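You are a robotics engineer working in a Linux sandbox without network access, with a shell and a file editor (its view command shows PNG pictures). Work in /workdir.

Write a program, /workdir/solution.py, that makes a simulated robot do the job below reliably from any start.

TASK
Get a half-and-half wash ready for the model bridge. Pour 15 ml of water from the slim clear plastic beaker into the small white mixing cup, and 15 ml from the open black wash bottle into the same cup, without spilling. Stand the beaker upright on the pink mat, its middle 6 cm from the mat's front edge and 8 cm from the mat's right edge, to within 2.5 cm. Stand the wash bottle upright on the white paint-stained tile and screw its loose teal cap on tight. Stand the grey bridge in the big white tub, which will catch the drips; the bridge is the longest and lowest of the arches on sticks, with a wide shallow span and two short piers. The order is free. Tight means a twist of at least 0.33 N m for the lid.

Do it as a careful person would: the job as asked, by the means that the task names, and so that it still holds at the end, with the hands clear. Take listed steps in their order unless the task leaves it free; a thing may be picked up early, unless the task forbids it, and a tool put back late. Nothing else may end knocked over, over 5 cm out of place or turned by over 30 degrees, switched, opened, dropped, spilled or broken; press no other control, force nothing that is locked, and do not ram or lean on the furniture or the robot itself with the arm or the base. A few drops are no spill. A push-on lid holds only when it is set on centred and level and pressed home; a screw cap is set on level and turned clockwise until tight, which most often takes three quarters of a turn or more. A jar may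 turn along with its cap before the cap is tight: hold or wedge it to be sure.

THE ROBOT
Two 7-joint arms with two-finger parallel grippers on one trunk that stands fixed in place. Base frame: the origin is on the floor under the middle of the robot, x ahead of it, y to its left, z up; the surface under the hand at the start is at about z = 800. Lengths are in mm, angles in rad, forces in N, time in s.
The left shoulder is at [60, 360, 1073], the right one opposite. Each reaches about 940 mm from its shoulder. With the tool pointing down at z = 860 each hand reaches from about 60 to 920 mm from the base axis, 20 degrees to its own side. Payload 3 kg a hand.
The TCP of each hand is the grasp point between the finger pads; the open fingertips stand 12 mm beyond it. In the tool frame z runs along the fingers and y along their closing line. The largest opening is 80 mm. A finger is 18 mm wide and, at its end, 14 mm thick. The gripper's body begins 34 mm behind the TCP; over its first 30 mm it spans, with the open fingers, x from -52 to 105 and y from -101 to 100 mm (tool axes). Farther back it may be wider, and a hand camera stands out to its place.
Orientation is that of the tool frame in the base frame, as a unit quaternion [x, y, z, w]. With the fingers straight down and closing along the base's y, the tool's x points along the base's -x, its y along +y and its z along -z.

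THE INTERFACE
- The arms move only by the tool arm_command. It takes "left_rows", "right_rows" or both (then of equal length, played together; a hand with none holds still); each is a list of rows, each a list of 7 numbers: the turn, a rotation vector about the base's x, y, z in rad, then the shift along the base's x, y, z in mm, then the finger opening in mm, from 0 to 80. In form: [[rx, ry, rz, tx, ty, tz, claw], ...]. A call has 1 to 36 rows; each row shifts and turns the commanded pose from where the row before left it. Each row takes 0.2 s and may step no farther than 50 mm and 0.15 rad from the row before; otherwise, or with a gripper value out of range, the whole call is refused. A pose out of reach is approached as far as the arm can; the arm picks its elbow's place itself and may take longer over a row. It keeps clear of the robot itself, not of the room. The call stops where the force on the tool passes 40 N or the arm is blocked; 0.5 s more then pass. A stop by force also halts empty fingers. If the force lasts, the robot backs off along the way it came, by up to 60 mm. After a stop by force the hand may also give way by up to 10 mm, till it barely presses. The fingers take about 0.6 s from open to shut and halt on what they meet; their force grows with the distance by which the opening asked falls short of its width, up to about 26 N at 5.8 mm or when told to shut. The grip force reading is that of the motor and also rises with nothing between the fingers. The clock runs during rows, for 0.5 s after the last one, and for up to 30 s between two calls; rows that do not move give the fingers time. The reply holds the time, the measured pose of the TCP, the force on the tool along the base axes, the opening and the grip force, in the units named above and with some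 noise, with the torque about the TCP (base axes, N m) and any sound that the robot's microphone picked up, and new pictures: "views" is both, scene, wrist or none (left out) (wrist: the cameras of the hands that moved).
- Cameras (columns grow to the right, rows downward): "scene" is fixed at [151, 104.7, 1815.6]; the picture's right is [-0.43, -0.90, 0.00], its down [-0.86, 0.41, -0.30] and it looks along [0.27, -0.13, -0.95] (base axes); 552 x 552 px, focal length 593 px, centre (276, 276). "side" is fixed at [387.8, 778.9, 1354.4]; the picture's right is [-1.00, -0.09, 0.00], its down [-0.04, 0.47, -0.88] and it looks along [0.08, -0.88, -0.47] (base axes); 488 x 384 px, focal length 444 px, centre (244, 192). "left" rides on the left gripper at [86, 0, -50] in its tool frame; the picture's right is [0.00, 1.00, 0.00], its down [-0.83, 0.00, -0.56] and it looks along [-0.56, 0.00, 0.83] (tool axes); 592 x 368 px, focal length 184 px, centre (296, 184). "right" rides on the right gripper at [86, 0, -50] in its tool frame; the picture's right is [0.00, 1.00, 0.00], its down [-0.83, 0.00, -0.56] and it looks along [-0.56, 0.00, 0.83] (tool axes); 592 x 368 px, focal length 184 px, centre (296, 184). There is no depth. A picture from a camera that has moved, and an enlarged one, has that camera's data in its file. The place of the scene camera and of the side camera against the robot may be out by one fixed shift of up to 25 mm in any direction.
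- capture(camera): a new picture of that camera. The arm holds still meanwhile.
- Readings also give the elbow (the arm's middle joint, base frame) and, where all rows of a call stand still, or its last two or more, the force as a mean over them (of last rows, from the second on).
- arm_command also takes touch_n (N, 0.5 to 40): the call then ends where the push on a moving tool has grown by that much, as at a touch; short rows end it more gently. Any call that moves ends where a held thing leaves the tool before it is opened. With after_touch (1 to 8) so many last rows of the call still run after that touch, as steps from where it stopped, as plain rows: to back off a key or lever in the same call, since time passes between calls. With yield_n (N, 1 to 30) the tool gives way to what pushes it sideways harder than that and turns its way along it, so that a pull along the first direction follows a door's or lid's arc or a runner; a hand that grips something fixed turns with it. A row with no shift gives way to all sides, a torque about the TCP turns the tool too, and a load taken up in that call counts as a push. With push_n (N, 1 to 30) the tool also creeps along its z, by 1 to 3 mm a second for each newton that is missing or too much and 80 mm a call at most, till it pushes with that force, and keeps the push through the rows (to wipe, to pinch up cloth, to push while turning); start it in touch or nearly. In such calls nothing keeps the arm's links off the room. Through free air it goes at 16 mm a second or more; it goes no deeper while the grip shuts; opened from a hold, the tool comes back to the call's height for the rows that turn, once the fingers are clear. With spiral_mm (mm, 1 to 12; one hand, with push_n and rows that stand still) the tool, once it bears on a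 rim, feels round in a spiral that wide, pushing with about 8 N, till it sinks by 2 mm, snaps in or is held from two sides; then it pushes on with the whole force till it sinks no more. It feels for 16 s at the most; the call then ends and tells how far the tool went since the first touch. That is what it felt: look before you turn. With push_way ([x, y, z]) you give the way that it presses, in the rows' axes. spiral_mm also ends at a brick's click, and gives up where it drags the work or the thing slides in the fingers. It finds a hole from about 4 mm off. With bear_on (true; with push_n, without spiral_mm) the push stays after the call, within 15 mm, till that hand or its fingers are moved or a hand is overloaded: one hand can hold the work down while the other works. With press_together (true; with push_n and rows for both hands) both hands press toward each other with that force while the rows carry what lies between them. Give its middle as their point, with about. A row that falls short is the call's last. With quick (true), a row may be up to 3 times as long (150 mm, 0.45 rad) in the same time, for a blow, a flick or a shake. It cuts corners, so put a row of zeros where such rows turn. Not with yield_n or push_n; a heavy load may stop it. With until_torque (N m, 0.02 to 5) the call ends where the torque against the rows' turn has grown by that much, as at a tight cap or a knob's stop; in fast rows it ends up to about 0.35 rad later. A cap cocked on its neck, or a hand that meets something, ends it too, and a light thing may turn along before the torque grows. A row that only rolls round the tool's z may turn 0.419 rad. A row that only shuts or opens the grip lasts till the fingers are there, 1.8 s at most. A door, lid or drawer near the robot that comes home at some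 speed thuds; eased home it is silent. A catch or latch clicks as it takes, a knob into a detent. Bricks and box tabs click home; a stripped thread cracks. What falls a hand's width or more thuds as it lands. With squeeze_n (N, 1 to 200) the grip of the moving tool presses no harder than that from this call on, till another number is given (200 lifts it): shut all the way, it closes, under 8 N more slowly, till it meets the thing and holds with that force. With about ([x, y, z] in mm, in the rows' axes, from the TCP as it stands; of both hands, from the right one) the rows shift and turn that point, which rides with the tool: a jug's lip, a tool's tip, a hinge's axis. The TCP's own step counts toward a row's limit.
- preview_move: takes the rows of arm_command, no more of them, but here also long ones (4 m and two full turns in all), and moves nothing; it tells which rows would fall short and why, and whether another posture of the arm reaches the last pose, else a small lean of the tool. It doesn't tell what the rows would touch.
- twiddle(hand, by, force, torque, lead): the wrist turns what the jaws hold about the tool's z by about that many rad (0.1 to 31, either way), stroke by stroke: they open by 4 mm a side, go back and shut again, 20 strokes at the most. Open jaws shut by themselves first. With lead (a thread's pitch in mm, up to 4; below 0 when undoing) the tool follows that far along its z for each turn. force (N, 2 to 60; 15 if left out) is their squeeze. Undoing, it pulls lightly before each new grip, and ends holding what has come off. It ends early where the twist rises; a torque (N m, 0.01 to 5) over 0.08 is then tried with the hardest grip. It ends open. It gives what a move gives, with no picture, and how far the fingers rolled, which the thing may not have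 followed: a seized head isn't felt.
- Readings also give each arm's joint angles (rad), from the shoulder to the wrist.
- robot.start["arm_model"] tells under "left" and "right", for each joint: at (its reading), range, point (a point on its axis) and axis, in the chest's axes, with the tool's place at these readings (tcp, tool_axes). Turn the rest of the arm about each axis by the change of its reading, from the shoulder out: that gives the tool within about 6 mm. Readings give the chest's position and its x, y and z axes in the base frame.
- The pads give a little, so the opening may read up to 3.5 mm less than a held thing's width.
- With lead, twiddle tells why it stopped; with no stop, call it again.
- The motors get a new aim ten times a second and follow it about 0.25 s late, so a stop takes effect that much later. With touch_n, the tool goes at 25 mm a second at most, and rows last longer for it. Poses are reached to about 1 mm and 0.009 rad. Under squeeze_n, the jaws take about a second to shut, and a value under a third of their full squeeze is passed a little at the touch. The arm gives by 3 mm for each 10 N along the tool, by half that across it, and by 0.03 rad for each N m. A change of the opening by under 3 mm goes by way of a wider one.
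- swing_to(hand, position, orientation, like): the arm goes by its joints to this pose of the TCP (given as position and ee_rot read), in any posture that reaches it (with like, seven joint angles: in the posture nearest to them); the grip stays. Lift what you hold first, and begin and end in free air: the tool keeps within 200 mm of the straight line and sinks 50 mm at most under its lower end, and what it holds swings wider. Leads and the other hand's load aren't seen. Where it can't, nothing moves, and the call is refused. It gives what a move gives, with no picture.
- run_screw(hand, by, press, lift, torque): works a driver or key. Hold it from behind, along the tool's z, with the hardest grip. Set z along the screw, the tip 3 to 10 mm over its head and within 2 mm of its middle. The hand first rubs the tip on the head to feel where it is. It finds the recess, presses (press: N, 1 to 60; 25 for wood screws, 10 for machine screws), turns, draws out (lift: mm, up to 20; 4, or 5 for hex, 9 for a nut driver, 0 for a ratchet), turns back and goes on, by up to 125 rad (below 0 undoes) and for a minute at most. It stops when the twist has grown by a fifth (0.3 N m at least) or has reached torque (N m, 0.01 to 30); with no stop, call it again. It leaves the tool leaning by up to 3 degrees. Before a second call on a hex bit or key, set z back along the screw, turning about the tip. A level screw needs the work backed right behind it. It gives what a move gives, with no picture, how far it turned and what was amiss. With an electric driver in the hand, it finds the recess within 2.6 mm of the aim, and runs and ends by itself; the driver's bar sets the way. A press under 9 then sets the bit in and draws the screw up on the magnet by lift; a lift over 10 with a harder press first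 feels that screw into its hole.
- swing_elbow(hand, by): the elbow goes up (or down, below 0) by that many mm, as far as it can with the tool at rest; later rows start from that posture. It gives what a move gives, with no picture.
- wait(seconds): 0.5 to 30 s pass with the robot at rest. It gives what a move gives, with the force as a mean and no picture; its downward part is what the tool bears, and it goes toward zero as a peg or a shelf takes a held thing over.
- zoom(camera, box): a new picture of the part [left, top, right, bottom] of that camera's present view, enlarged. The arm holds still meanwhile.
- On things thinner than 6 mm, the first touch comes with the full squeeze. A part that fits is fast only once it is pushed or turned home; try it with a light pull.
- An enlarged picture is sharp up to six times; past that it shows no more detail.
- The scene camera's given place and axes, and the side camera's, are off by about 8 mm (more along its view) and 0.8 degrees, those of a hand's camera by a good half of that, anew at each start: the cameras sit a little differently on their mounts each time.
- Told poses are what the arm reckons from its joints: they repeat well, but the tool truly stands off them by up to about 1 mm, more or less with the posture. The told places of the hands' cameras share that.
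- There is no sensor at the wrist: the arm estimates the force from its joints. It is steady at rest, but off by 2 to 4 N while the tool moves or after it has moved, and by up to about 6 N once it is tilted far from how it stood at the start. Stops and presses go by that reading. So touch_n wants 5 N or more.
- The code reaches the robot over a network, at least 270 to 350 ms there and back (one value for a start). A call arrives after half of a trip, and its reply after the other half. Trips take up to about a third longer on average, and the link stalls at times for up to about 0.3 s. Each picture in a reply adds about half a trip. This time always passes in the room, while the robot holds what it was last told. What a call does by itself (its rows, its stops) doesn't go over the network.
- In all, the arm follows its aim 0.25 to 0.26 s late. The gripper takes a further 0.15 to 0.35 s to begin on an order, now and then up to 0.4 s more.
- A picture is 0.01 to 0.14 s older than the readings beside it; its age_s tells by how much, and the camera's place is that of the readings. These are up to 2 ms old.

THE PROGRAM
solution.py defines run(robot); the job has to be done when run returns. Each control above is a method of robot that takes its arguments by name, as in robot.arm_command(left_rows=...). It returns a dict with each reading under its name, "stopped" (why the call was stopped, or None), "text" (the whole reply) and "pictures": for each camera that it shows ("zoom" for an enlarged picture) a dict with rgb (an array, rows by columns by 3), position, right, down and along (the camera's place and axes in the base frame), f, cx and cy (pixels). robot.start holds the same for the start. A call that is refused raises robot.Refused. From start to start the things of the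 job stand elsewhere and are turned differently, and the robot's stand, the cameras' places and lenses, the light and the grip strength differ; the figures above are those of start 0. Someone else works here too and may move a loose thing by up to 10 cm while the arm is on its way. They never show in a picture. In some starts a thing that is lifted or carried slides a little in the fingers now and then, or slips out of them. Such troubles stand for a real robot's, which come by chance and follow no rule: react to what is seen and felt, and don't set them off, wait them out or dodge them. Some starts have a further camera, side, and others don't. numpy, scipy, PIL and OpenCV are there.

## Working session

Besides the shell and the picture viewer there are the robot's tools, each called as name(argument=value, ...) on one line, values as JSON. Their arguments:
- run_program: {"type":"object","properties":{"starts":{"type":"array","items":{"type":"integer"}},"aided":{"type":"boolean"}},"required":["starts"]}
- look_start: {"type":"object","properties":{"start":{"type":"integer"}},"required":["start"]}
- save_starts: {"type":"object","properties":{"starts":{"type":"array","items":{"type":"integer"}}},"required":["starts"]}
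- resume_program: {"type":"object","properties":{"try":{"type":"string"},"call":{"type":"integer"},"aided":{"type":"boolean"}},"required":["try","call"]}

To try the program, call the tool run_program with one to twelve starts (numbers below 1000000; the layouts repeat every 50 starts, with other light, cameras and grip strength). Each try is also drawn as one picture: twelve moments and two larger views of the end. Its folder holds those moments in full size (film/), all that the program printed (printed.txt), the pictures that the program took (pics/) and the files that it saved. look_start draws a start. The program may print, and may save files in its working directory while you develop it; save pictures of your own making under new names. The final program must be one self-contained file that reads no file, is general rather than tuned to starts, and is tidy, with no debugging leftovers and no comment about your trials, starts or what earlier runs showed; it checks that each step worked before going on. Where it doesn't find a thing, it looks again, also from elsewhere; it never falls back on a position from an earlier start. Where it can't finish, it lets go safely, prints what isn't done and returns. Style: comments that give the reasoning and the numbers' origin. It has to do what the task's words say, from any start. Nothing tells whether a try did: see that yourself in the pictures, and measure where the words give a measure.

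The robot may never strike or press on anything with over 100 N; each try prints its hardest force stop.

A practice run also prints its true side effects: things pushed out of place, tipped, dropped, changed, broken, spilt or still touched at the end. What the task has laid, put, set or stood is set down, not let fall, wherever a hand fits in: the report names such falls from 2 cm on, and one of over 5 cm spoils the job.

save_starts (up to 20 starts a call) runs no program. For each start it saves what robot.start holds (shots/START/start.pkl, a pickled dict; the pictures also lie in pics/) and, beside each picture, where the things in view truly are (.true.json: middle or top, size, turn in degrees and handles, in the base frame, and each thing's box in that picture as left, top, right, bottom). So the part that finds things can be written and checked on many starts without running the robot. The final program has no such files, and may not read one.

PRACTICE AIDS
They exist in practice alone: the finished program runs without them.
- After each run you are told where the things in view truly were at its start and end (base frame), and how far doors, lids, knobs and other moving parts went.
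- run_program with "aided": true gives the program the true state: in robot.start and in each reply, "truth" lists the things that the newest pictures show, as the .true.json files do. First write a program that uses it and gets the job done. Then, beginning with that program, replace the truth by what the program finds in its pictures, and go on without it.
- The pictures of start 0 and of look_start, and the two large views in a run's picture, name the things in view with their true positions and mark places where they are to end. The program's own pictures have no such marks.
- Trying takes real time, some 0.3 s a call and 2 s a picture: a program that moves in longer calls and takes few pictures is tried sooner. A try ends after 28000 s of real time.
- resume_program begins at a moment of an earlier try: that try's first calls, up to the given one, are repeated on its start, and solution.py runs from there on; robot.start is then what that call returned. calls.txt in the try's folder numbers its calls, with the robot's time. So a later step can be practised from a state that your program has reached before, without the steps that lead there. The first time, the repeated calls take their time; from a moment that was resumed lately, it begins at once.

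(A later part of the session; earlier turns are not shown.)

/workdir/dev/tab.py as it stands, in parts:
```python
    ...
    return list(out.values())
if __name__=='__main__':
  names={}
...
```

View /workdir/v/a.png

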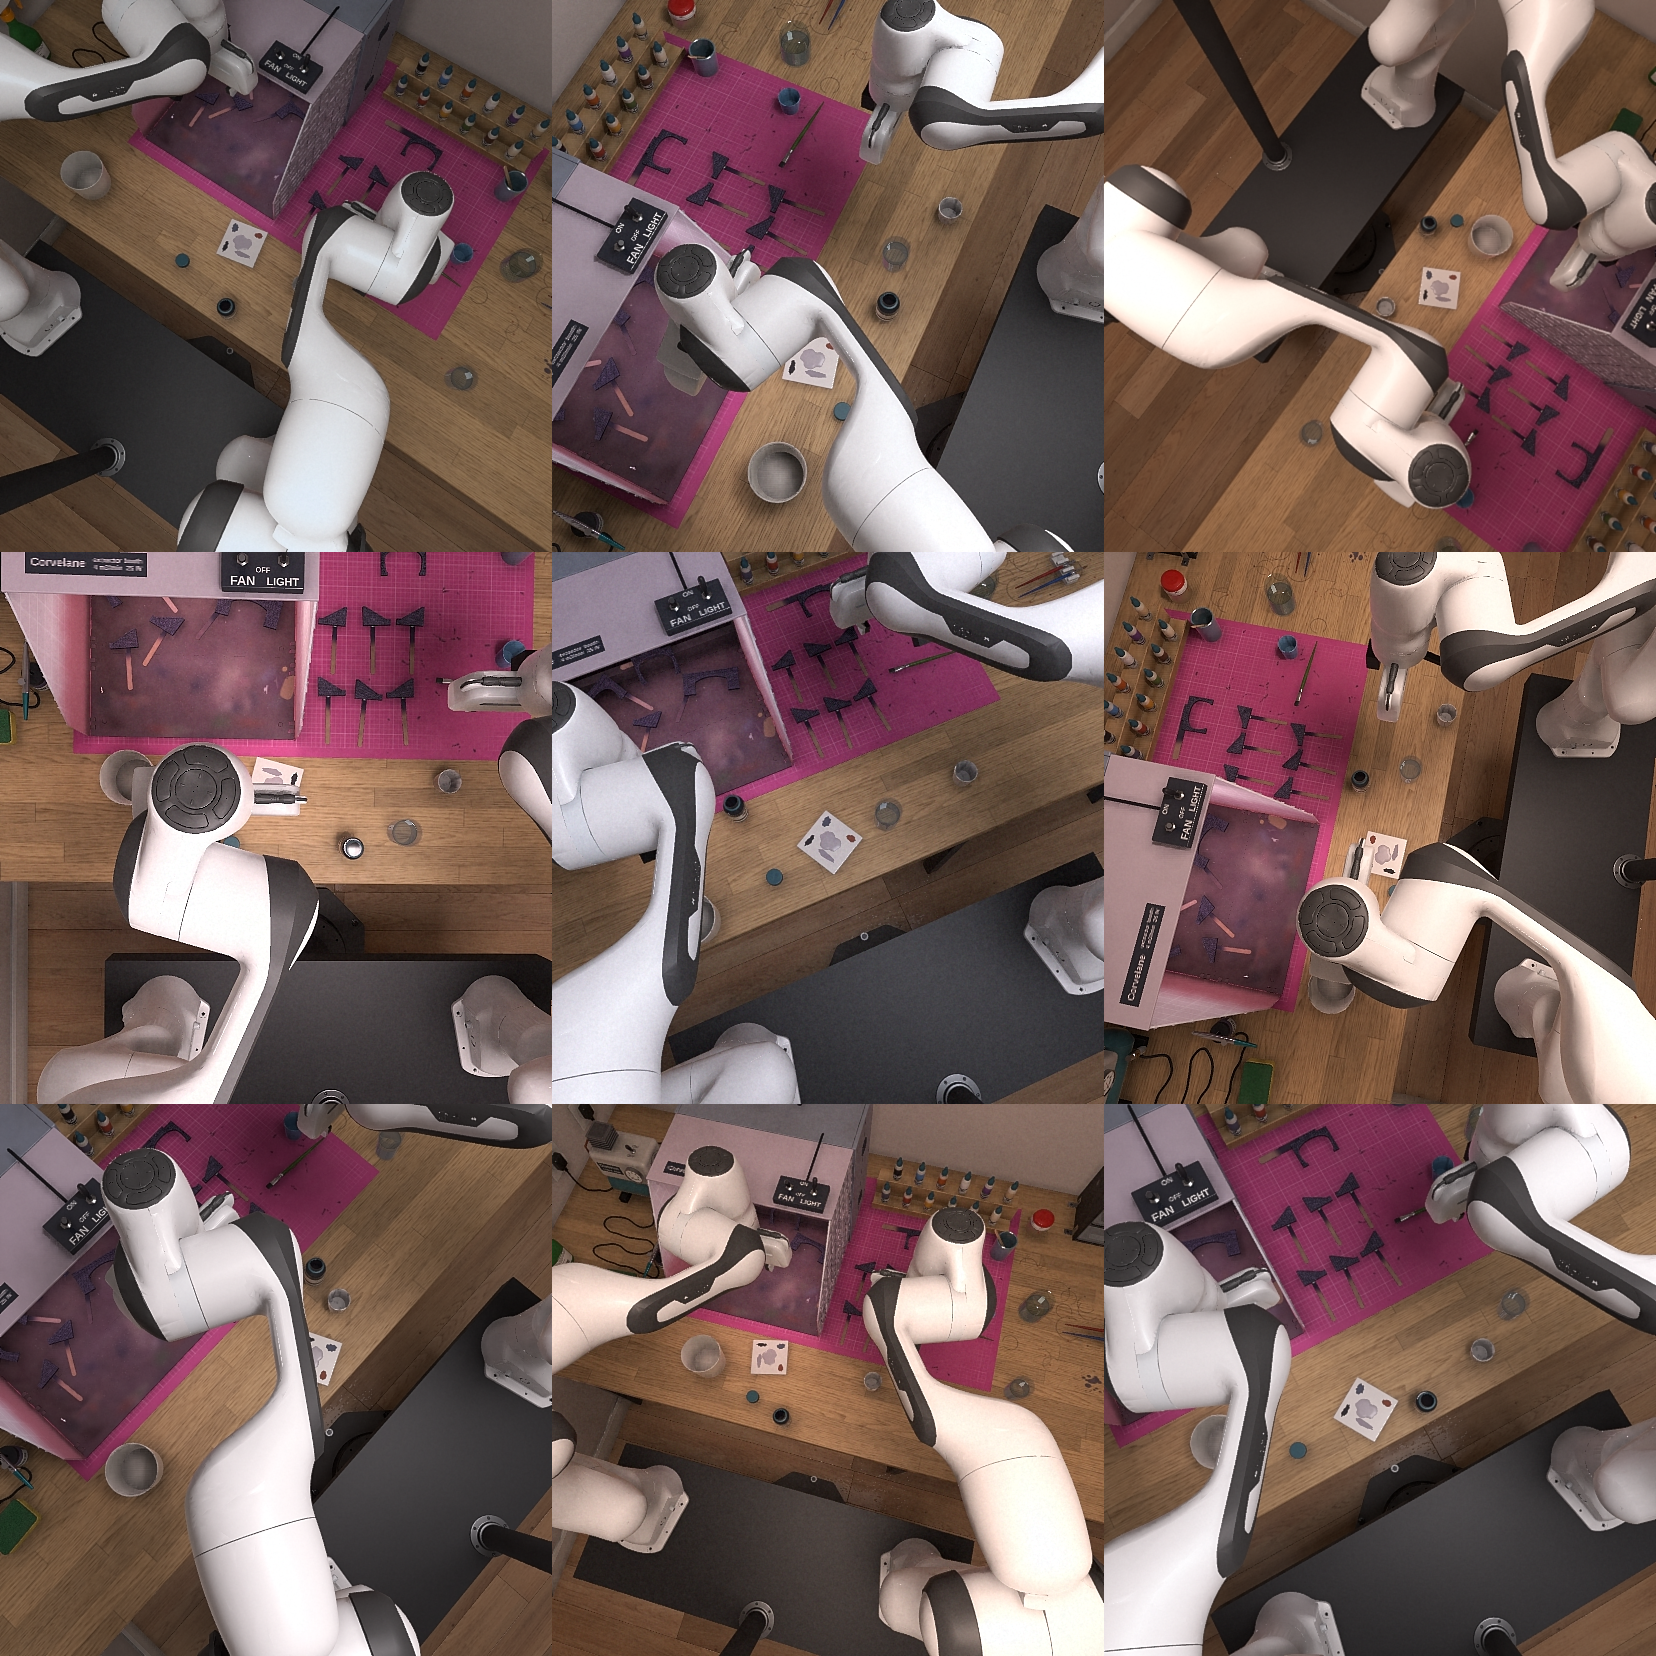

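View /workdir/v/b.png

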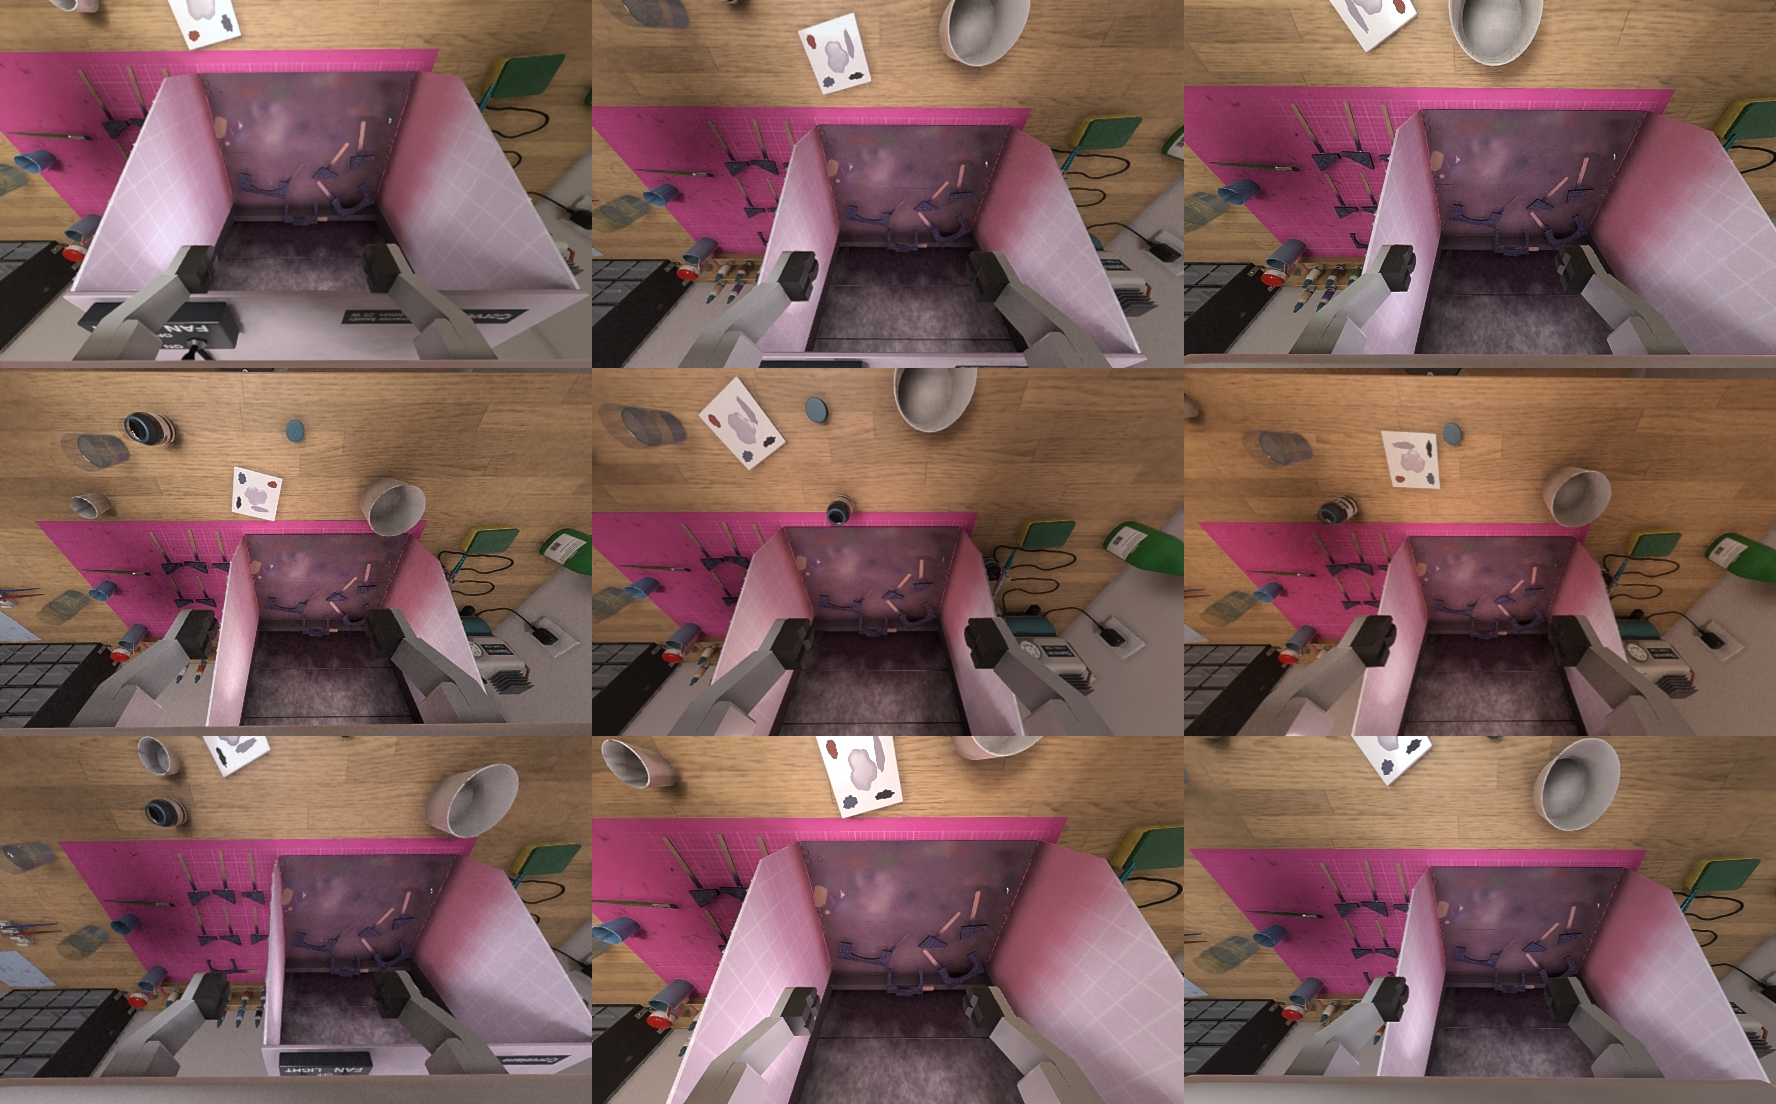

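```bash
cd /workdir && cat > dev/base.py <<'E'
import numpy as np, cv2, pickle, time
from scipy.spatial.transform import Rotation as Rot
DOWN=np.diag([-1.,1,-1])
def rz(a): return Rot.from_rotvec([0,0,np.radians(a)]).as_matrix()
def ry(a): return Rot.from_rotvec([0,np.radians(a),0]).as_matrix()
def rx(a): return Rot.from_rotvec([np.radians(a),0,0]).as_matrix()
def ori(yaw=0,pitch=0): return rz(yaw)@ry(-pitch)@DOWN   # pitch>0: fingers point along heading
class B:
    def __init__(s,robot):
        s.r=robot; s.last=robot.start; s.n=0; s.truth={}; s.log=[]
        s.upd(robot.start)
    def upd(s,r):
        if 'left_position' in r: s.last=r
        t=r.get('truth')
        if t:
            if isinstance(t,dict): t=t.get('things',[])
            for x in t:
                n=x['name']
                if n=='mixing cup' and x['centre'][0]>640: continue
                s.truth[n]=x
        return r
    def pose(s,h):
        return np.array(s.last[h+'_position']),Rot.from_quat(s.last[h+'_ee_rot']).as_matrix()
    gap={'left':80,'right':80}
    def rows(s,h,p,R,step=35,ang=0.12,n=None):
        p0,R0=s.pose(h)
        if p is None: p=p0
        if R is None: R=R0
        rv=Rot.from_matrix(R@R0.T).as_rotvec(); d=np.array(p,float)-p0
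        k=max(1,int(np.ceil(np.linalg.norm(d)/step)),int(np.ceil(np.linalg.norm(rv)/ang)))
        if n: k=max(n,k)
        return [[*map(float,rv/k),*map(float,d/k),s.gap[h]]]*k
    def go(s,h,p=None,R=None,step=35,ang=0.12,**kw):
        rows=s.rows(h,p,R,step,ang)
        for i in range(0,len(rows),36):
            r=s.upd(s.r.arm_command(**{h+'_rows':rows[i:i+36]},**kw))
            if r['stopped']: print('STOP',r['stopped']); break
        p1,R1=s.pose(h)
        print('go',h,np.round(p1,1),'err',None if p is None else np.round(p1-p,1),None if R is None else round(np.degrees(Rot.from_matrix(R@R1.T).magnitude()),2),'q',r[h+'_joint angles'],'F',r[h+'_force'],'t',r['time'])
        return r
    def grip(s,h,g,**kw):
        s.gap[h]=g
        r=s.upd(s.r.arm_command(**{h+'_rows':[[0,0,0,0,0,0,g]]*3},**kw))
        print('grip',h,g,r[h+'_finger_gap'],r[h+'_grip_force'],r[h+'_force'],r['stopped'])
        return r
    def pic(s,c,name,box=None):
        r=s.upd(s.r.capture(camera=c) if box is None else s.r.zoom(camera=c,box=[int(round(b)) for b in box]))
        P=dict(r['pictures'][c if box is None else 'zoom'])
        P['state']={k:v for k,v in s.last.items() if k not in('pictures',)}; P['cam']=c; P['truth']=dict(s.truth)
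        pickle.dump(P,open(f'x_{name}.pkl','wb'))
        return P
    def campose(s,h):
        p,R=s.pose(h)
        return dict(position=p+R@[86,0,-50.3],right=R@[0,1,0],down=R@[-0.8275,0,-0.5615],along=R@[-0.5615,0,0.8275],f=183.7,cx=296,cy=184)
    def zoom_at(s,c,name,X,half):
        P=s.campose(c) if c in('left','right') else s.fixed[c]
        u,v,d=proj(P,X); W,H=2*P['cx'],2*P['cy']
        r=min(half*P['f']/d,H/2); 
        u=np.clip(u,r,W-r); v=np.clip(v,r,H-r)
        return s.pic(c,name,[u-r,v-r,u+r,v+r])
def proj(P,X):
    d=np.asarray(X,float)-P['position']; z=d@np.array(P['along'])
    return P['cx']+P['f']*(d@np.array(P['right']))/z,P['cy']+P['f']*(d@np.array(P['down']))/z,z
E
cat > dev/e1.py <<'E'
def run(robot):
    b=B(robot); b.fixed=robot.start['pictures']
    print(robot.start.get('truth'))
    r=b.go('left',[340,250,1100],ori()); print(r['text'])
    b.go('right',[340,-250,1100],ori())
    b.pic('left','l0'); P=b.pic('right','r0'); print(P['state']['text'])
    b.pic('scene','s0')
    T=b.truth
    for n in T: print(T[n])
    c=lambda n:np.array(T[n]['centre'])
    for n in ['water beaker','mixing cup','wash bottle']:
        P=b.zoom_at('side',n[-4:].strip()+'_side',c(n),55)
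        print(P['rgb'].shape,P['f'],P['cx'],P['cy'],P['along'])
        b.zoom_at('right',n[-4:].strip()+'_top',c(n),55)
    print(P['state']['text'])
    b.zoom_at('side','br_side',c('low model bridge arch'),100)
    b.zoom_at('left','cap',[320,220,808],40)
    b.go('left',[600,280,1020],ori(0,10))
    b.go('left',[680,280,920],ori(0,25))
    b.pic('left','l1')
    b.zoom_at('left','br',c('low model bridge arch'),100)
    b.pic('side','sd1')
    b.go('left',[600,280,1020],ori(0,10))
    b.go('left',[340,350,1100],ori())
    # low side views with the right hand
    b.go('right',[335,-420,1000],ori(90,30))
    b.go('right',[335,-400,920],ori(90,50))
    b.pic('right','r1')
    b.zoom_at('right','aker_low',c('water beaker'),55)
    b.zoom_at('right','cup_low',c('mixing cup'),45)
    b.go('right',[335,-400,1050],ori(90,30))
    b.go('right',[335,-210,1000],ori(90,30))
    b.pic('right','r2')
    b.zoom_at('right','ttle_low',c('wash bottle'),60)
    print(robot.wait(seconds=2)['text'])
    print(robot.preview_move(right_rows=[[0,0,0,900,0,0,80]])['text'])
E
cat dev/base.py dev/e1.py > solution.py
```

```text
(no output)
```

run_program(starts=[0], aided=true)

```text
start 0: the program ran to its end; ended at 36 s after 31 calls; force stops 0; side effects: none; picture: runs/004_start0/film.png
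truly, at the start (base frame, mm): water beaker middle [335.0, -318.0, 836.0], turned 70.0 degrees; mixing cup middle [437.0, -228.0, 821.0], turned -175.0 degrees; craft mat middle [800.0, 70.0, 792.0], turned -90.0 degrees; wash bottle middle [335.0, -150.0, 845.0], turned 132.0 degrees; palette tile middle [347.0, -29.0, 803.0], turned 120.0 degrees; low model bridge arch middle [771.0, 209.0, 810.0], turned -104.0 degrees; slop tub middle [440.0, 243.0, 840.0], turned -19.0 degrees; booth light switch middle [720.0, 138.0, 1181.0], turned to 24.0 degrees (shut -24.0, open 24.0); booth fan switch middle [706.0, 192.0, 1181.0], turned to -24.0 degrees (shut -24.0, open 24.0); flat paintbrush middle [655.0, -290.0, 806.0], turned 86.0 degrees; mixing cup middle [710.0, -340.0, 823.0], turned -70.0 degrees; left-hand brick wing wall middle [595.0, -124.0, 806.0], turned -87.0 degrees; right-hand stone wing wall middle [595.0, 18.0, 806.0], turned -88.0 degrees; right-hand brick wing wall middle [590.0, -54.0, 806.0], turned -93.0 degrees; rinse jar middle [760.0, -470.0, 842.0], turned -90.0 degrees; left-hand stone wing wall middle [739.0, 23.0, 806.0], turned -94.0 degrees
truly, at the end (base frame, mm): water beaker middle [335.0, -318.0, 836.0], turned 70.0 degrees; mixing cup middle [437.0, -228.0, 821.0], turned -175.0 degrees; craft mat middle [800.0, 70.0, 792.0], turned -90.0 degrees; wash bottle middle [335.0, -150.0, 845.0], turned 132.0 degrees; palette tile middle [347.0, -29.0, 803.0], turned 120.0 degrees; low model bridge arch middle [771.0, 209.0, 810.0], turned -104.0 degrees; slop tub middle [440.0, 243.0, 840.0], turned -19.0 degrees; lid middle [320.0, 220.0, 808.0], turned -90.0 degrees; left-hand brick wing wall middle [595.0, -124.0, 806.0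], turned -87.0 degrees; right-hand brick wing wall middle [590.0, -54.0, 806.0], turned -93.0 degrees; flat paintbrush middle [655.0, -290.0, 806.0], turned 86.0 degrees; booth fan switch middle [706.0, 192.0, 1181.0], turned to -24.0 degrees (shut -24.0, open 24.0); right-hand stone wing wall middle [595.0, 18.0, 806.0], turned -88.0 degrees; mixing cup middle [710.0, -340.0, 823.0], turned -70.0 degrees; booth light switch middle [720.0, 138.0, 1181.0], turned to 24.0 degrees (shut -24.0, open 24.0)
truly, parts that move: booth light switch turns from -24 (shut) to 24 (open) degrees: 24 at the start, 24 to 24 on the way, 24 at the end; booth fan switch turns from -24 (shut) to 24 (open) degrees: -24 at the start, -24 to -24 on the way, -24 at the end
339.7, -249.9, 1099.0]
right_ee_rot: [-0.001, 1.0, -0.002, 0.001]
right_force: [-0.1, -1.0, -2.1]
right_ft_torque: [0.1, 0.01, -0.1]
right_finger_gap: 80.0
right_grip_force: 0.1
right_joint angles: [0.157, -0.848, 0.185, 2.716, 0.141, 1.267, 0.237]
right_elbow: [-123.1, -374.0, 1343.1]
right joints allow a turn about the tool's z of: [2.618, -5.061]
chest position: [0.3, 0.0, 1073.2]
chest axes: [[1.0, 0.0, -0.0003], [0.0, 1.0, -0.0001], [0.0003, 0.0001, 1.0]]
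go left [ 599.2  280.9 1019.4] err [-0.8  0.9 -0.6] 0.17 q [0.234, -0.024, -0.084, 2.288, -0.04, 0.705, 0.18] F [-2.1, 1.2, -0.6] t 12.4
go left [680.3 280.  921.7] err [0.3 0.  1.7] 0.18 q [0.23, 0.321, -0.11, 2.236, -0.129, 0.154, 0.258] F [-1.7, 2.2, -1.3] t 14.2
go left [ 599.3  279.9 1019.5] err [-0.7 -0.1 -0.5] 0.27 q [0.216, -0.023, -0.063, 2.29, -0.047, 0.703, 0.185] F [-0.6, 1.4, -1.3] t 17.5
go left [ 341.   349.3 1099.6] err [ 1.  -0.7 -0.4] 0.32 q [0.182, -0.918, -0.12, 2.758, -0.099, 1.297, 0.131] F [-0.7, 2.8, -1.7] t 20.9
go right [ 335.4 -420.  1000.9] err [0.4 0.  0.9] 0.56 q [0.374, -0.948, -0.925, 2.866, -0.211, 1.126, -1.703] F [0.5, 1.0, -0.5] t 24.6
go right [ 334.9 -399.5  919.7] err [-0.1  0.5 -0.3] 0.51 q [0.641, -0.838, -1.422, 2.882, -0.099, 0.955, -1.967] F [-1.4, 0.0, -0.4] t 26.0
go right [ 334.9 -400.3 1050. ] err [-0.1 -0.3  0. ] 0.69 q [0.367, -1.026, -0.777, 2.827, -0.138, 1.229, -1.606] F [-1.3, -0.9, -1.7] t 29.2
go right [ 334.9 -209.6 1000.4] err [-0.1  0.4  0.4] 0.34 q [0.768, -0.864, -0.571, 3.03, 0.099, 0.709, -1.312] F [-2.8, -0.8, -2.1] t 31.2
time: 35.1
left_position: [341.4, 349.5, 1099.6]
left_ee_rot: [0.002, 1.0, 0.0, 0.002]
left_force: [0.1, 0.9, -1.3]
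left_mean force: [0.33, 0.99, -2.11]
left_ft_torque: [-0.08, -0.08, 0.07]
left_finger_gap: 80.0
left_grip_force: 0.0
left_joint angles: [0.182, -0.916, -0.12, 2.758, -0.099, 1.295, 0.131]
left_elbow: [-136.0, 405.8, 1329.9]
right_position: [335.0, -209.5, 1000.2]
right_ee_rot: [0.685, -0.681, -0.182, -0.184]
right_force: [-1.6, 0.5, -0.7]
right_mean force: [-0.98, 0.3, -0.77]
right_ft_torque: [0.07, -0.21, 0.04]
right_finger_gap: 80.0
right_grip_force: 0.0
right_joint angles: [0.768, -0.866, -0.574, 3.032, 0.101, 0.707, -1.316]
right_elbow: [-50.1, -528.0, 1330.9]
chest position: [0.0, 0.0, 1073.2]
chest axes: [[1.0, 0.0, 0.0], [0.0, 1.0, 0.0], [0.0, 0.0, 1.0]]
right hand would fall short: row 1 (row 1: the arm is stretched; short by 379.0 mm and 0.0 rad; no clear posture reaches the last pose from here)
```

```bash
cd /workdir; ls runs/004_start0 runs/004_start0/*/ | head -100; cut -c1-400 runs/004_start0/printed.txt | head -90
```

```text
runs/004_start0:
calls.txt
film
film.png
pics
printed.txt
solution.py
x_aker_low.pkl
x_aker_side.pkl
x_aker_top.pkl
x_br.pkl
x_br_side.pkl
x_cap.pkl
x_cup_low.pkl
x_cup_side.pkl
x_cup_top.pkl
x_l0.pkl
x_l1.pkl
x_r0.pkl
x_r1.pkl
x_r2.pkl
x_s0.pkl
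x_sd1.pkl
x_ttle_low.pkl
x_ttle_side.pkl
x_ttle_top.pkl

runs/004_start0/film/:
00_0s.png
01_5s.png
02_5s.png
03_12s.png
04_12s.png
05_18s.png
06_18s.png
07_25s.png
08_25s.png
09_31s.png
10_31s.png
11_36s.png

runs/004_start0/pics/:
000_left.json
000_left.png
000_right.json
000_right.png
000_scene.json
000_scene.png
000_side.json
000_side.png
003_left.json
003_left.png
004_right.json
004_right.png
005_scene.json
005_scene.png
006_zoom.json
006_zoom.png
007_zoom.json
007_zoom.png
008_zoom.json
008_zoom.png
009_zoom.json
009_zoom.png
010_zoom.json
010_zoom.png
011_zoom.json
011_zoom.png
012_zoom.json
012_zoom.png
013_zoom.json
013_zoom.png
017_left.json
017_left.png
018_zoom.json
018_zoom.png
019_side.json
019_side.png
026_right.json
026_right.png
027_zoom.json
027_zoom.png
028_zoom.json
028_zoom.png
032_right.json
032_right.png
033_zoom.json
033_zoom.png
[{'name': 'water beaker', 'centre': [335.0, -318.0, 836.0], 'size': [56.0, 55.0, 72.0], 'yaw': 70.0, 'tilt': 0, 'foot_top_z': [800.0, 872.0]}, {'name': 'mixing cup', 'centre': [437.0, -228.0, 821.0], 'size': [48.0, 47.0, 42.0], 'yaw': -175.0, 'tilt': 0, 'foot_top_z': [800.0, 842.0]}, {'name': 'craft mat', 'centre': [800.0, 70.0, 792.0], 'size': [940.0, 600.0, 20.0], 'yaw': -90.0, 'tilt': 0, 'foot_
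go left [ 340.2  250.1 1099.9] err [ 0.2  0.1 -0.1] 0.16 q [0.34, -0.834, 0.028, 2.717, 0.023, 1.255, 0.353] F [0.0, 1.0, -0.9] t 2.5
time: 2.5
left_position: [340.2, 250.1, 1099.9]
left_ee_rot: [0.0, 1.0, -0.001, 0.001]
left_force: [0.0, 1.0, -0.9]
left_ft_torque: [0.11, -0.08, -0.03]
left_finger_gap: 80.0
left_grip_force: 0.0
left_joint angles: [0.34, -0.834, 0.028, 2.717, 0.023, 1.255, 0.353]
left_elbow: [-109.0, 417.9, 1346.1]
right_position: [462.0, -303.4, 1098.4]
right_ee_rot: [-0.001, 1.0, 0.0, -0.001]
right_force: [-1.2, -0.8, -1.3]
right_ft_torque: [0.03, -0.04, -0.01]
right_finger_gap: 80.0
right_grip_force: 0.0
right_joint angles: [0.045, -0.457, 0.086, 2.461, 0.04, 1.138, 0.105]
right_elbow: [-6.1, -356.1, 1393.0]
left joints allow a turn about the tool's z of: [5.061, -2.793]
chest position: [0.2, -0.1, 1073.2]
chest axes: [[1.0, 0.0, -0.0002], [0.0, 1.0, 0.0001], [0.0002, -0.0001, 1.0]]
go right [ 339.7 -249.9 1099. ] err [-0.3  0.1 -1. ] 0.28 q [0.157, -0.848, 0.185, 2.716, 0.141, 1.267, 0.237] F [-0.1, -1.0, -2.1] t 4.2
time: 4.2
left_position: [340.6, 249.9, 1100.2]
left_ee_rot: [0.0, 1.0, 0.0, -0.001]
left_force: [0.6, 1.6, -0.6]
left_ft_torque: [-0.08, -0.03, -0.02]
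left_finger_gap: 80.0
left_grip_force: 0.1
left_joint angles: [0.34, -0.831, 0.028, 2.714, 0.023, 1.258, 0.353]
left_elbow: [-108.0, 417.0, 1347.0]
right_position: [339.7, -249.9, 1099.0]
right_ee_rot: [-0.001, 1.0, -0.002, 0.001]
right_force: [-0.1, -1.0, -2.1]
right_ft_torque: [0.1, 0.01, -0.1]
right_finger_gap: 80.0
right_grip_force: 0.1
right_joint angles: [0.157, -0.848, 0.185, 2.716, 0.141, 1.267, 0.237]
right_elbow: [-123.1, -374.0, 1343.1]
right joints allow a turn about the tool's z of: [2.618, -5.061]
chest position: [0.3, 0.0, 1073.2]
chest axes: [[1.0, 0.0, -0.0003], [0.0, 1.0, -0.0001], [0.0003, 0.0001, 1.0]]
{'name': 'water beaker', 'centre': [335.0, -318.0, 836.0], 'size': [56.0, 55.0, 72.0], 'yaw': 70.0, 'tilt': 0, 'foot_top_z': [800.0, 872.0]}
{'name': 'mixing cup', 'centre': [437.0, -228.0, 821.0], 'size': [48.0, 47.0, 42.0], 'yaw': -175.0, 'tilt': 0, 'foot_top_z': [800.0, 842.0]}
{'name': 'craft mat', 'centre': [800.0, 70.0, 792.0], 'size': [940.0, 600.0, 20.0], 'yaw': -90.0, 'tilt': 0, 'foot_top_z': [782.0, 802.0]}
{'name': 'wash bottle', 'centre': [335.0, -150.0, 845.0], 'size': [44.0, 44.0, 90.0], 'yaw': 132.0, 'tilt': 0, 'foot_top_z': [800.0, 890.0]}
{'name': 'palette tile', 'centre': [347.0, -29.0, 803.0], 'size': [100.0, 100.0, 7.0], 'yaw': 120.0, 'tilt': 0, 'foot_top_z': [800.0, 807.0]}
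{'name': 'low model bridge arch', 'centre': [771.0, 209.0, 810.0], 'size': [153.0, 116.0, 18.0], 'yaw': -104.0, 'tilt': 5, 'foot_top_z': [794.0, 825.0]}
{'name': 'slop tub', 'centre': [440.0, 243.0, 840.0], 'size': [104.0, 101.0, 80.0], 'yaw': -19.0, 'tilt': 0, 'foot_top_z': [800.0, 880.0]}
{'name': 'booth light switch', 'centre': [720.0, 138.0, 1181.0], 'handles': [[721.0, 138.0, 1183.0]], 'moves': 'turns', 'axis': [0.0, 1.0, 0.0], 'pivot': [713.0, 138.0, 1165.0], 'now': 24.0, 'shut_open': [-24.0, 24.0]}
{'name': 'booth fan switch', 'centre': [706.0, 192.0, 1181.0], 'handles': [[705.0, 192.0, 1183.0]], 'moves': 'turns', 'axis': [0.0, 1.0, 0.0], 'pivot': [713.0, 192.0, 1165.0], 'now': -24.0, 'shut_open': [-24.0, 24.0]}
{'name': 'flat paintbrush', 'centre': [655.0, -290.0, 806.0], 'size': [190.0, 12.0, 10.0], 'yaw': 86.0, 'tilt': 1, 'foot_top_z': [800.0, 813.0]}
{'name': 'left-hand brick wing wall', 'centre': [595.0, -124.0, 806.0], 'size': [56.0, 136.0, 9.0], 'yaw': -87.0, 'tilt': 0, 'foot_top_z': [802.0, 811.0]}
{'name': 'right-hand stone wing wall', 'centre': [595.0, 18.0, 806.0], 'size': [56.0, 136.0, 9.0], 'yaw': -88.0, 'tilt': 0, 'foot_top_z': [802.0, 811.0]}
{'name': 'right-hand brick wing wall', 'centre': [590.0, -54.0, 806.0], 'size': [56.0, 136.0, 9.0], 'yaw': -93.0, 'tilt': 0, 'foot_top_z': [802.0, 811.0]}
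{'name': 'rinse jar', 'centre': [760.0, -470.0, 842.0], 'size': [70.0, 70.0, 84.0], 'yaw': -90.0, 'tilt': 0, 'foot_top_z': [800.0, 884.0]}
{'name': 'left-hand stone wing wall', 'centre': [739.0, 23.0, 806.0], 'size': [56.0, 136.0, 9.0], 'yaw': -94.0, 'tilt': 0, 'foot_top_z': [802.0, 811.0]}
{'name': 'lid', 'centre': [320.0, 220.0, 808.0], 'size': [34.0, 34.0, 16.0], 'yaw': -90.0, 'tilt': 0, 'foot_top_z': [800.0, 816.0]}
(384, 488, 3) 4267.2 -308.0 393.6 [ 0.0829 -0.8774 -0.4726]
(384, 488, 3) 3969.5 87.7 214.3 [ 0.0829 -0.8774 -0.4726]
(384, 488, 3) 3710.6 -248.5 141.9 [ 0.0829 -0.8774 -0.4726]
time: 4.2
left_position: [340.6, 249.9, 1100.2]
left_ee_rot: [0.0, 1.0, 0.0, -0.001]
left_force: [0.6, 1.6, -0.6]
left_ft_torque: [-0.08, -0.03, -0.02]
left_finger_gap: 80.0
left_grip_force: 0.1
left_joint angles: [0.34, -0.831, 0.028, 2.714, 0.023, 1.258, 0.353]
left_elbow: [-108.0, 417.0, 1347.0]
right_position: [339.7, -249.9, 1099.0]
right_ee_rot: [-0.001, 1.0, -0.002, 0.001]
right_force: [-0.1, -1.0, -2.1]
right_ft_torque: [0.1, 0.01, -0.1]
right_finger_gap: 80.0
right_grip_force: 0.1
right_joint angles: [0.157, -0.848, 0.185, 2.716, 0.141, 1.267, 0.237]
right_elbow: [-123.1, -374.0, 1343.1]
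right joints allow a turn about the tool's z of: [2.618, -5.061]
chest position: [0.3, 0.0, 1073.2]
chest axes: [[1.0, 0.0, -0.0003], [0.0, 1.0, -0.0001], [0.0003, 0.0001, 1.0]]
go left [ 599.2  280.9 1019.4] err [-0.8  0.9 -0.6] 0.17 q [0.234, -0.024, -0.084, 2.288, -0.04, 0.705, 0.18] F [-2.1, 1.2, -0.6] t 12.4
go left [680.3 280.  921.7] err [0.3 0.  1.7] 0.18 q [0.23, 0.321, -0.11, 2.236, -0.129, 0.154, 0.258] F [-1.7, 2.2, -1.3] t 14.2
go left [ 599.3  279.9 1019.5] err [-0.7 -0.1 -0.5] 0.27 q [0.216, -0.023, -0.063, 2.29, -0.047, 0.703, 0.185] F [-0.6, 1.4, -1.3] t 17.5
go left [ 341.   349.3 1099.6] err [ 1.  -0.7 -0.4] 0.32 q [0.182, -0.918, -0.12, 2.758, -0.099, 1.297, 0.131] F [-0.7, 2.8, -1.7] t 20.9
go right [ 335.4 -420.  1000.9] err [0.4 0.  0.9] 0.56 q [0.374, -0.948, -0.925, 2.866, -0.211, 1.126, -1.703] F [0.5, 1.0, -0.5] t 24.6
go right [ 334.9 -399.5  919.7] err [-0.1  0.5 -0.3] 0.51 q [0.641, -0.838, -1.422, 2.882, -0.099, 0.955, -1.967] F [-1.4, 0.0, -0.4] t 26.0
go right [ 334.9 -400.3 1050. ] err [-0.1 -0.3  0. ] 0.69 q [0.367, -1.026, -0.777, 2.827, -0.138, 1.229, -1.606] F [-1.3, -0.9, -1.7] t 29.2
go right [ 334.9 -209.6 1000.4] err [-0.1  0.4  0.4] 0.34 q [0.768, -0.864, -0.571, 3.03, 0.099, 0.709, -1.312] F [-2.8, -0.8, -2.1] t 31.2
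```

```bash
cd /workdir && cat > dev/mont.py <<'E'
import sys,pickle,numpy as np,cv2,glob
def load(f):
    if f.endswith('.pkl'): return pickle.load(open(f,'rb'))['rgb'][:,:,::-1]
    return cv2.imread(f)
def mont(ims,cols,out,scale=1,labels=None):
    ims=[cv2.resize(np.ascontiguousarray(i),None,fx=scale,fy=scale,interpolation=cv2.INTER_AREA if scale<1 else cv2.INTER_CUBIC) if scale!=1 else i for i in ims]
    h=max(i.shape[0] for i in ims); w=max(i.shape[1] for i in ims)
    rows=(len(ims)+cols-1)//cols
    W=np.zeros((h*rows,w*cols,3),np.uint8)
    for k,i in enumerate(ims):
        if i.ndim==2: i=np.dstack([i]*3)
        W[h*(k//cols):h*(k//cols)+i.shape[0],w*(k%cols):w*(k%cols)+i.shape[1]]=i
        if labels: cv2.putText(W,str(labels[k]),(w*(k%cols)+3,h*(k//cols)+13),0,0.45,(0,255,255),1)
    cv2.imwrite(out,W)
if __name__=='__main__':
    out,cols,scale=sys.argv[1],int(sys.argv[2]),float(sys.argv[3])
    fs=sys.argv[4:]
    mont([load(f) for f in fs],cols,'/workdir/v/'+out+'.png',scale,[f.split('/')[-1][:-4] for f in fs])
E
cd runs/004_start0; python3 ../../dev/mont.py a 3 1 x_aker_side.pkl x_cup_side.pkl x_ttle_side.pkl x_aker_top.pkl x_cup_top.pkl x_ttle_top.pkl x_aker_low.pkl x_cup_low.pkl x_ttle_low.pkl;  python3 ../../dev/mont.py b 2 1.3 x_l0.pkl x_r0.pkl x_l1.pkl x_br.pkl x_br_side.pkl x_sd1.pkl; cat calls.txt | head -20 | cut -c1-200
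```

```text
1 2.5 s arm_command
2 4.2 s arm_command
3 4.5 s capture
4 5.0 s capture
5 5.5 s capture
6 6.0 s zoom
7 6.5 s zoom
8 7.0 s zoom
9 7.5 s zoom
10 8.1 s zoom
11 8.6 s zoom
12 9.1 s zoom
13 9.6 s zoom
14 12.4 s arm_command
15 14.2 s arm_command
16 14.5 s capture
17 15.1 s zoom
18 15.6 s capture
19 17.5 s arm_command
20 20.9 s arm_command
```

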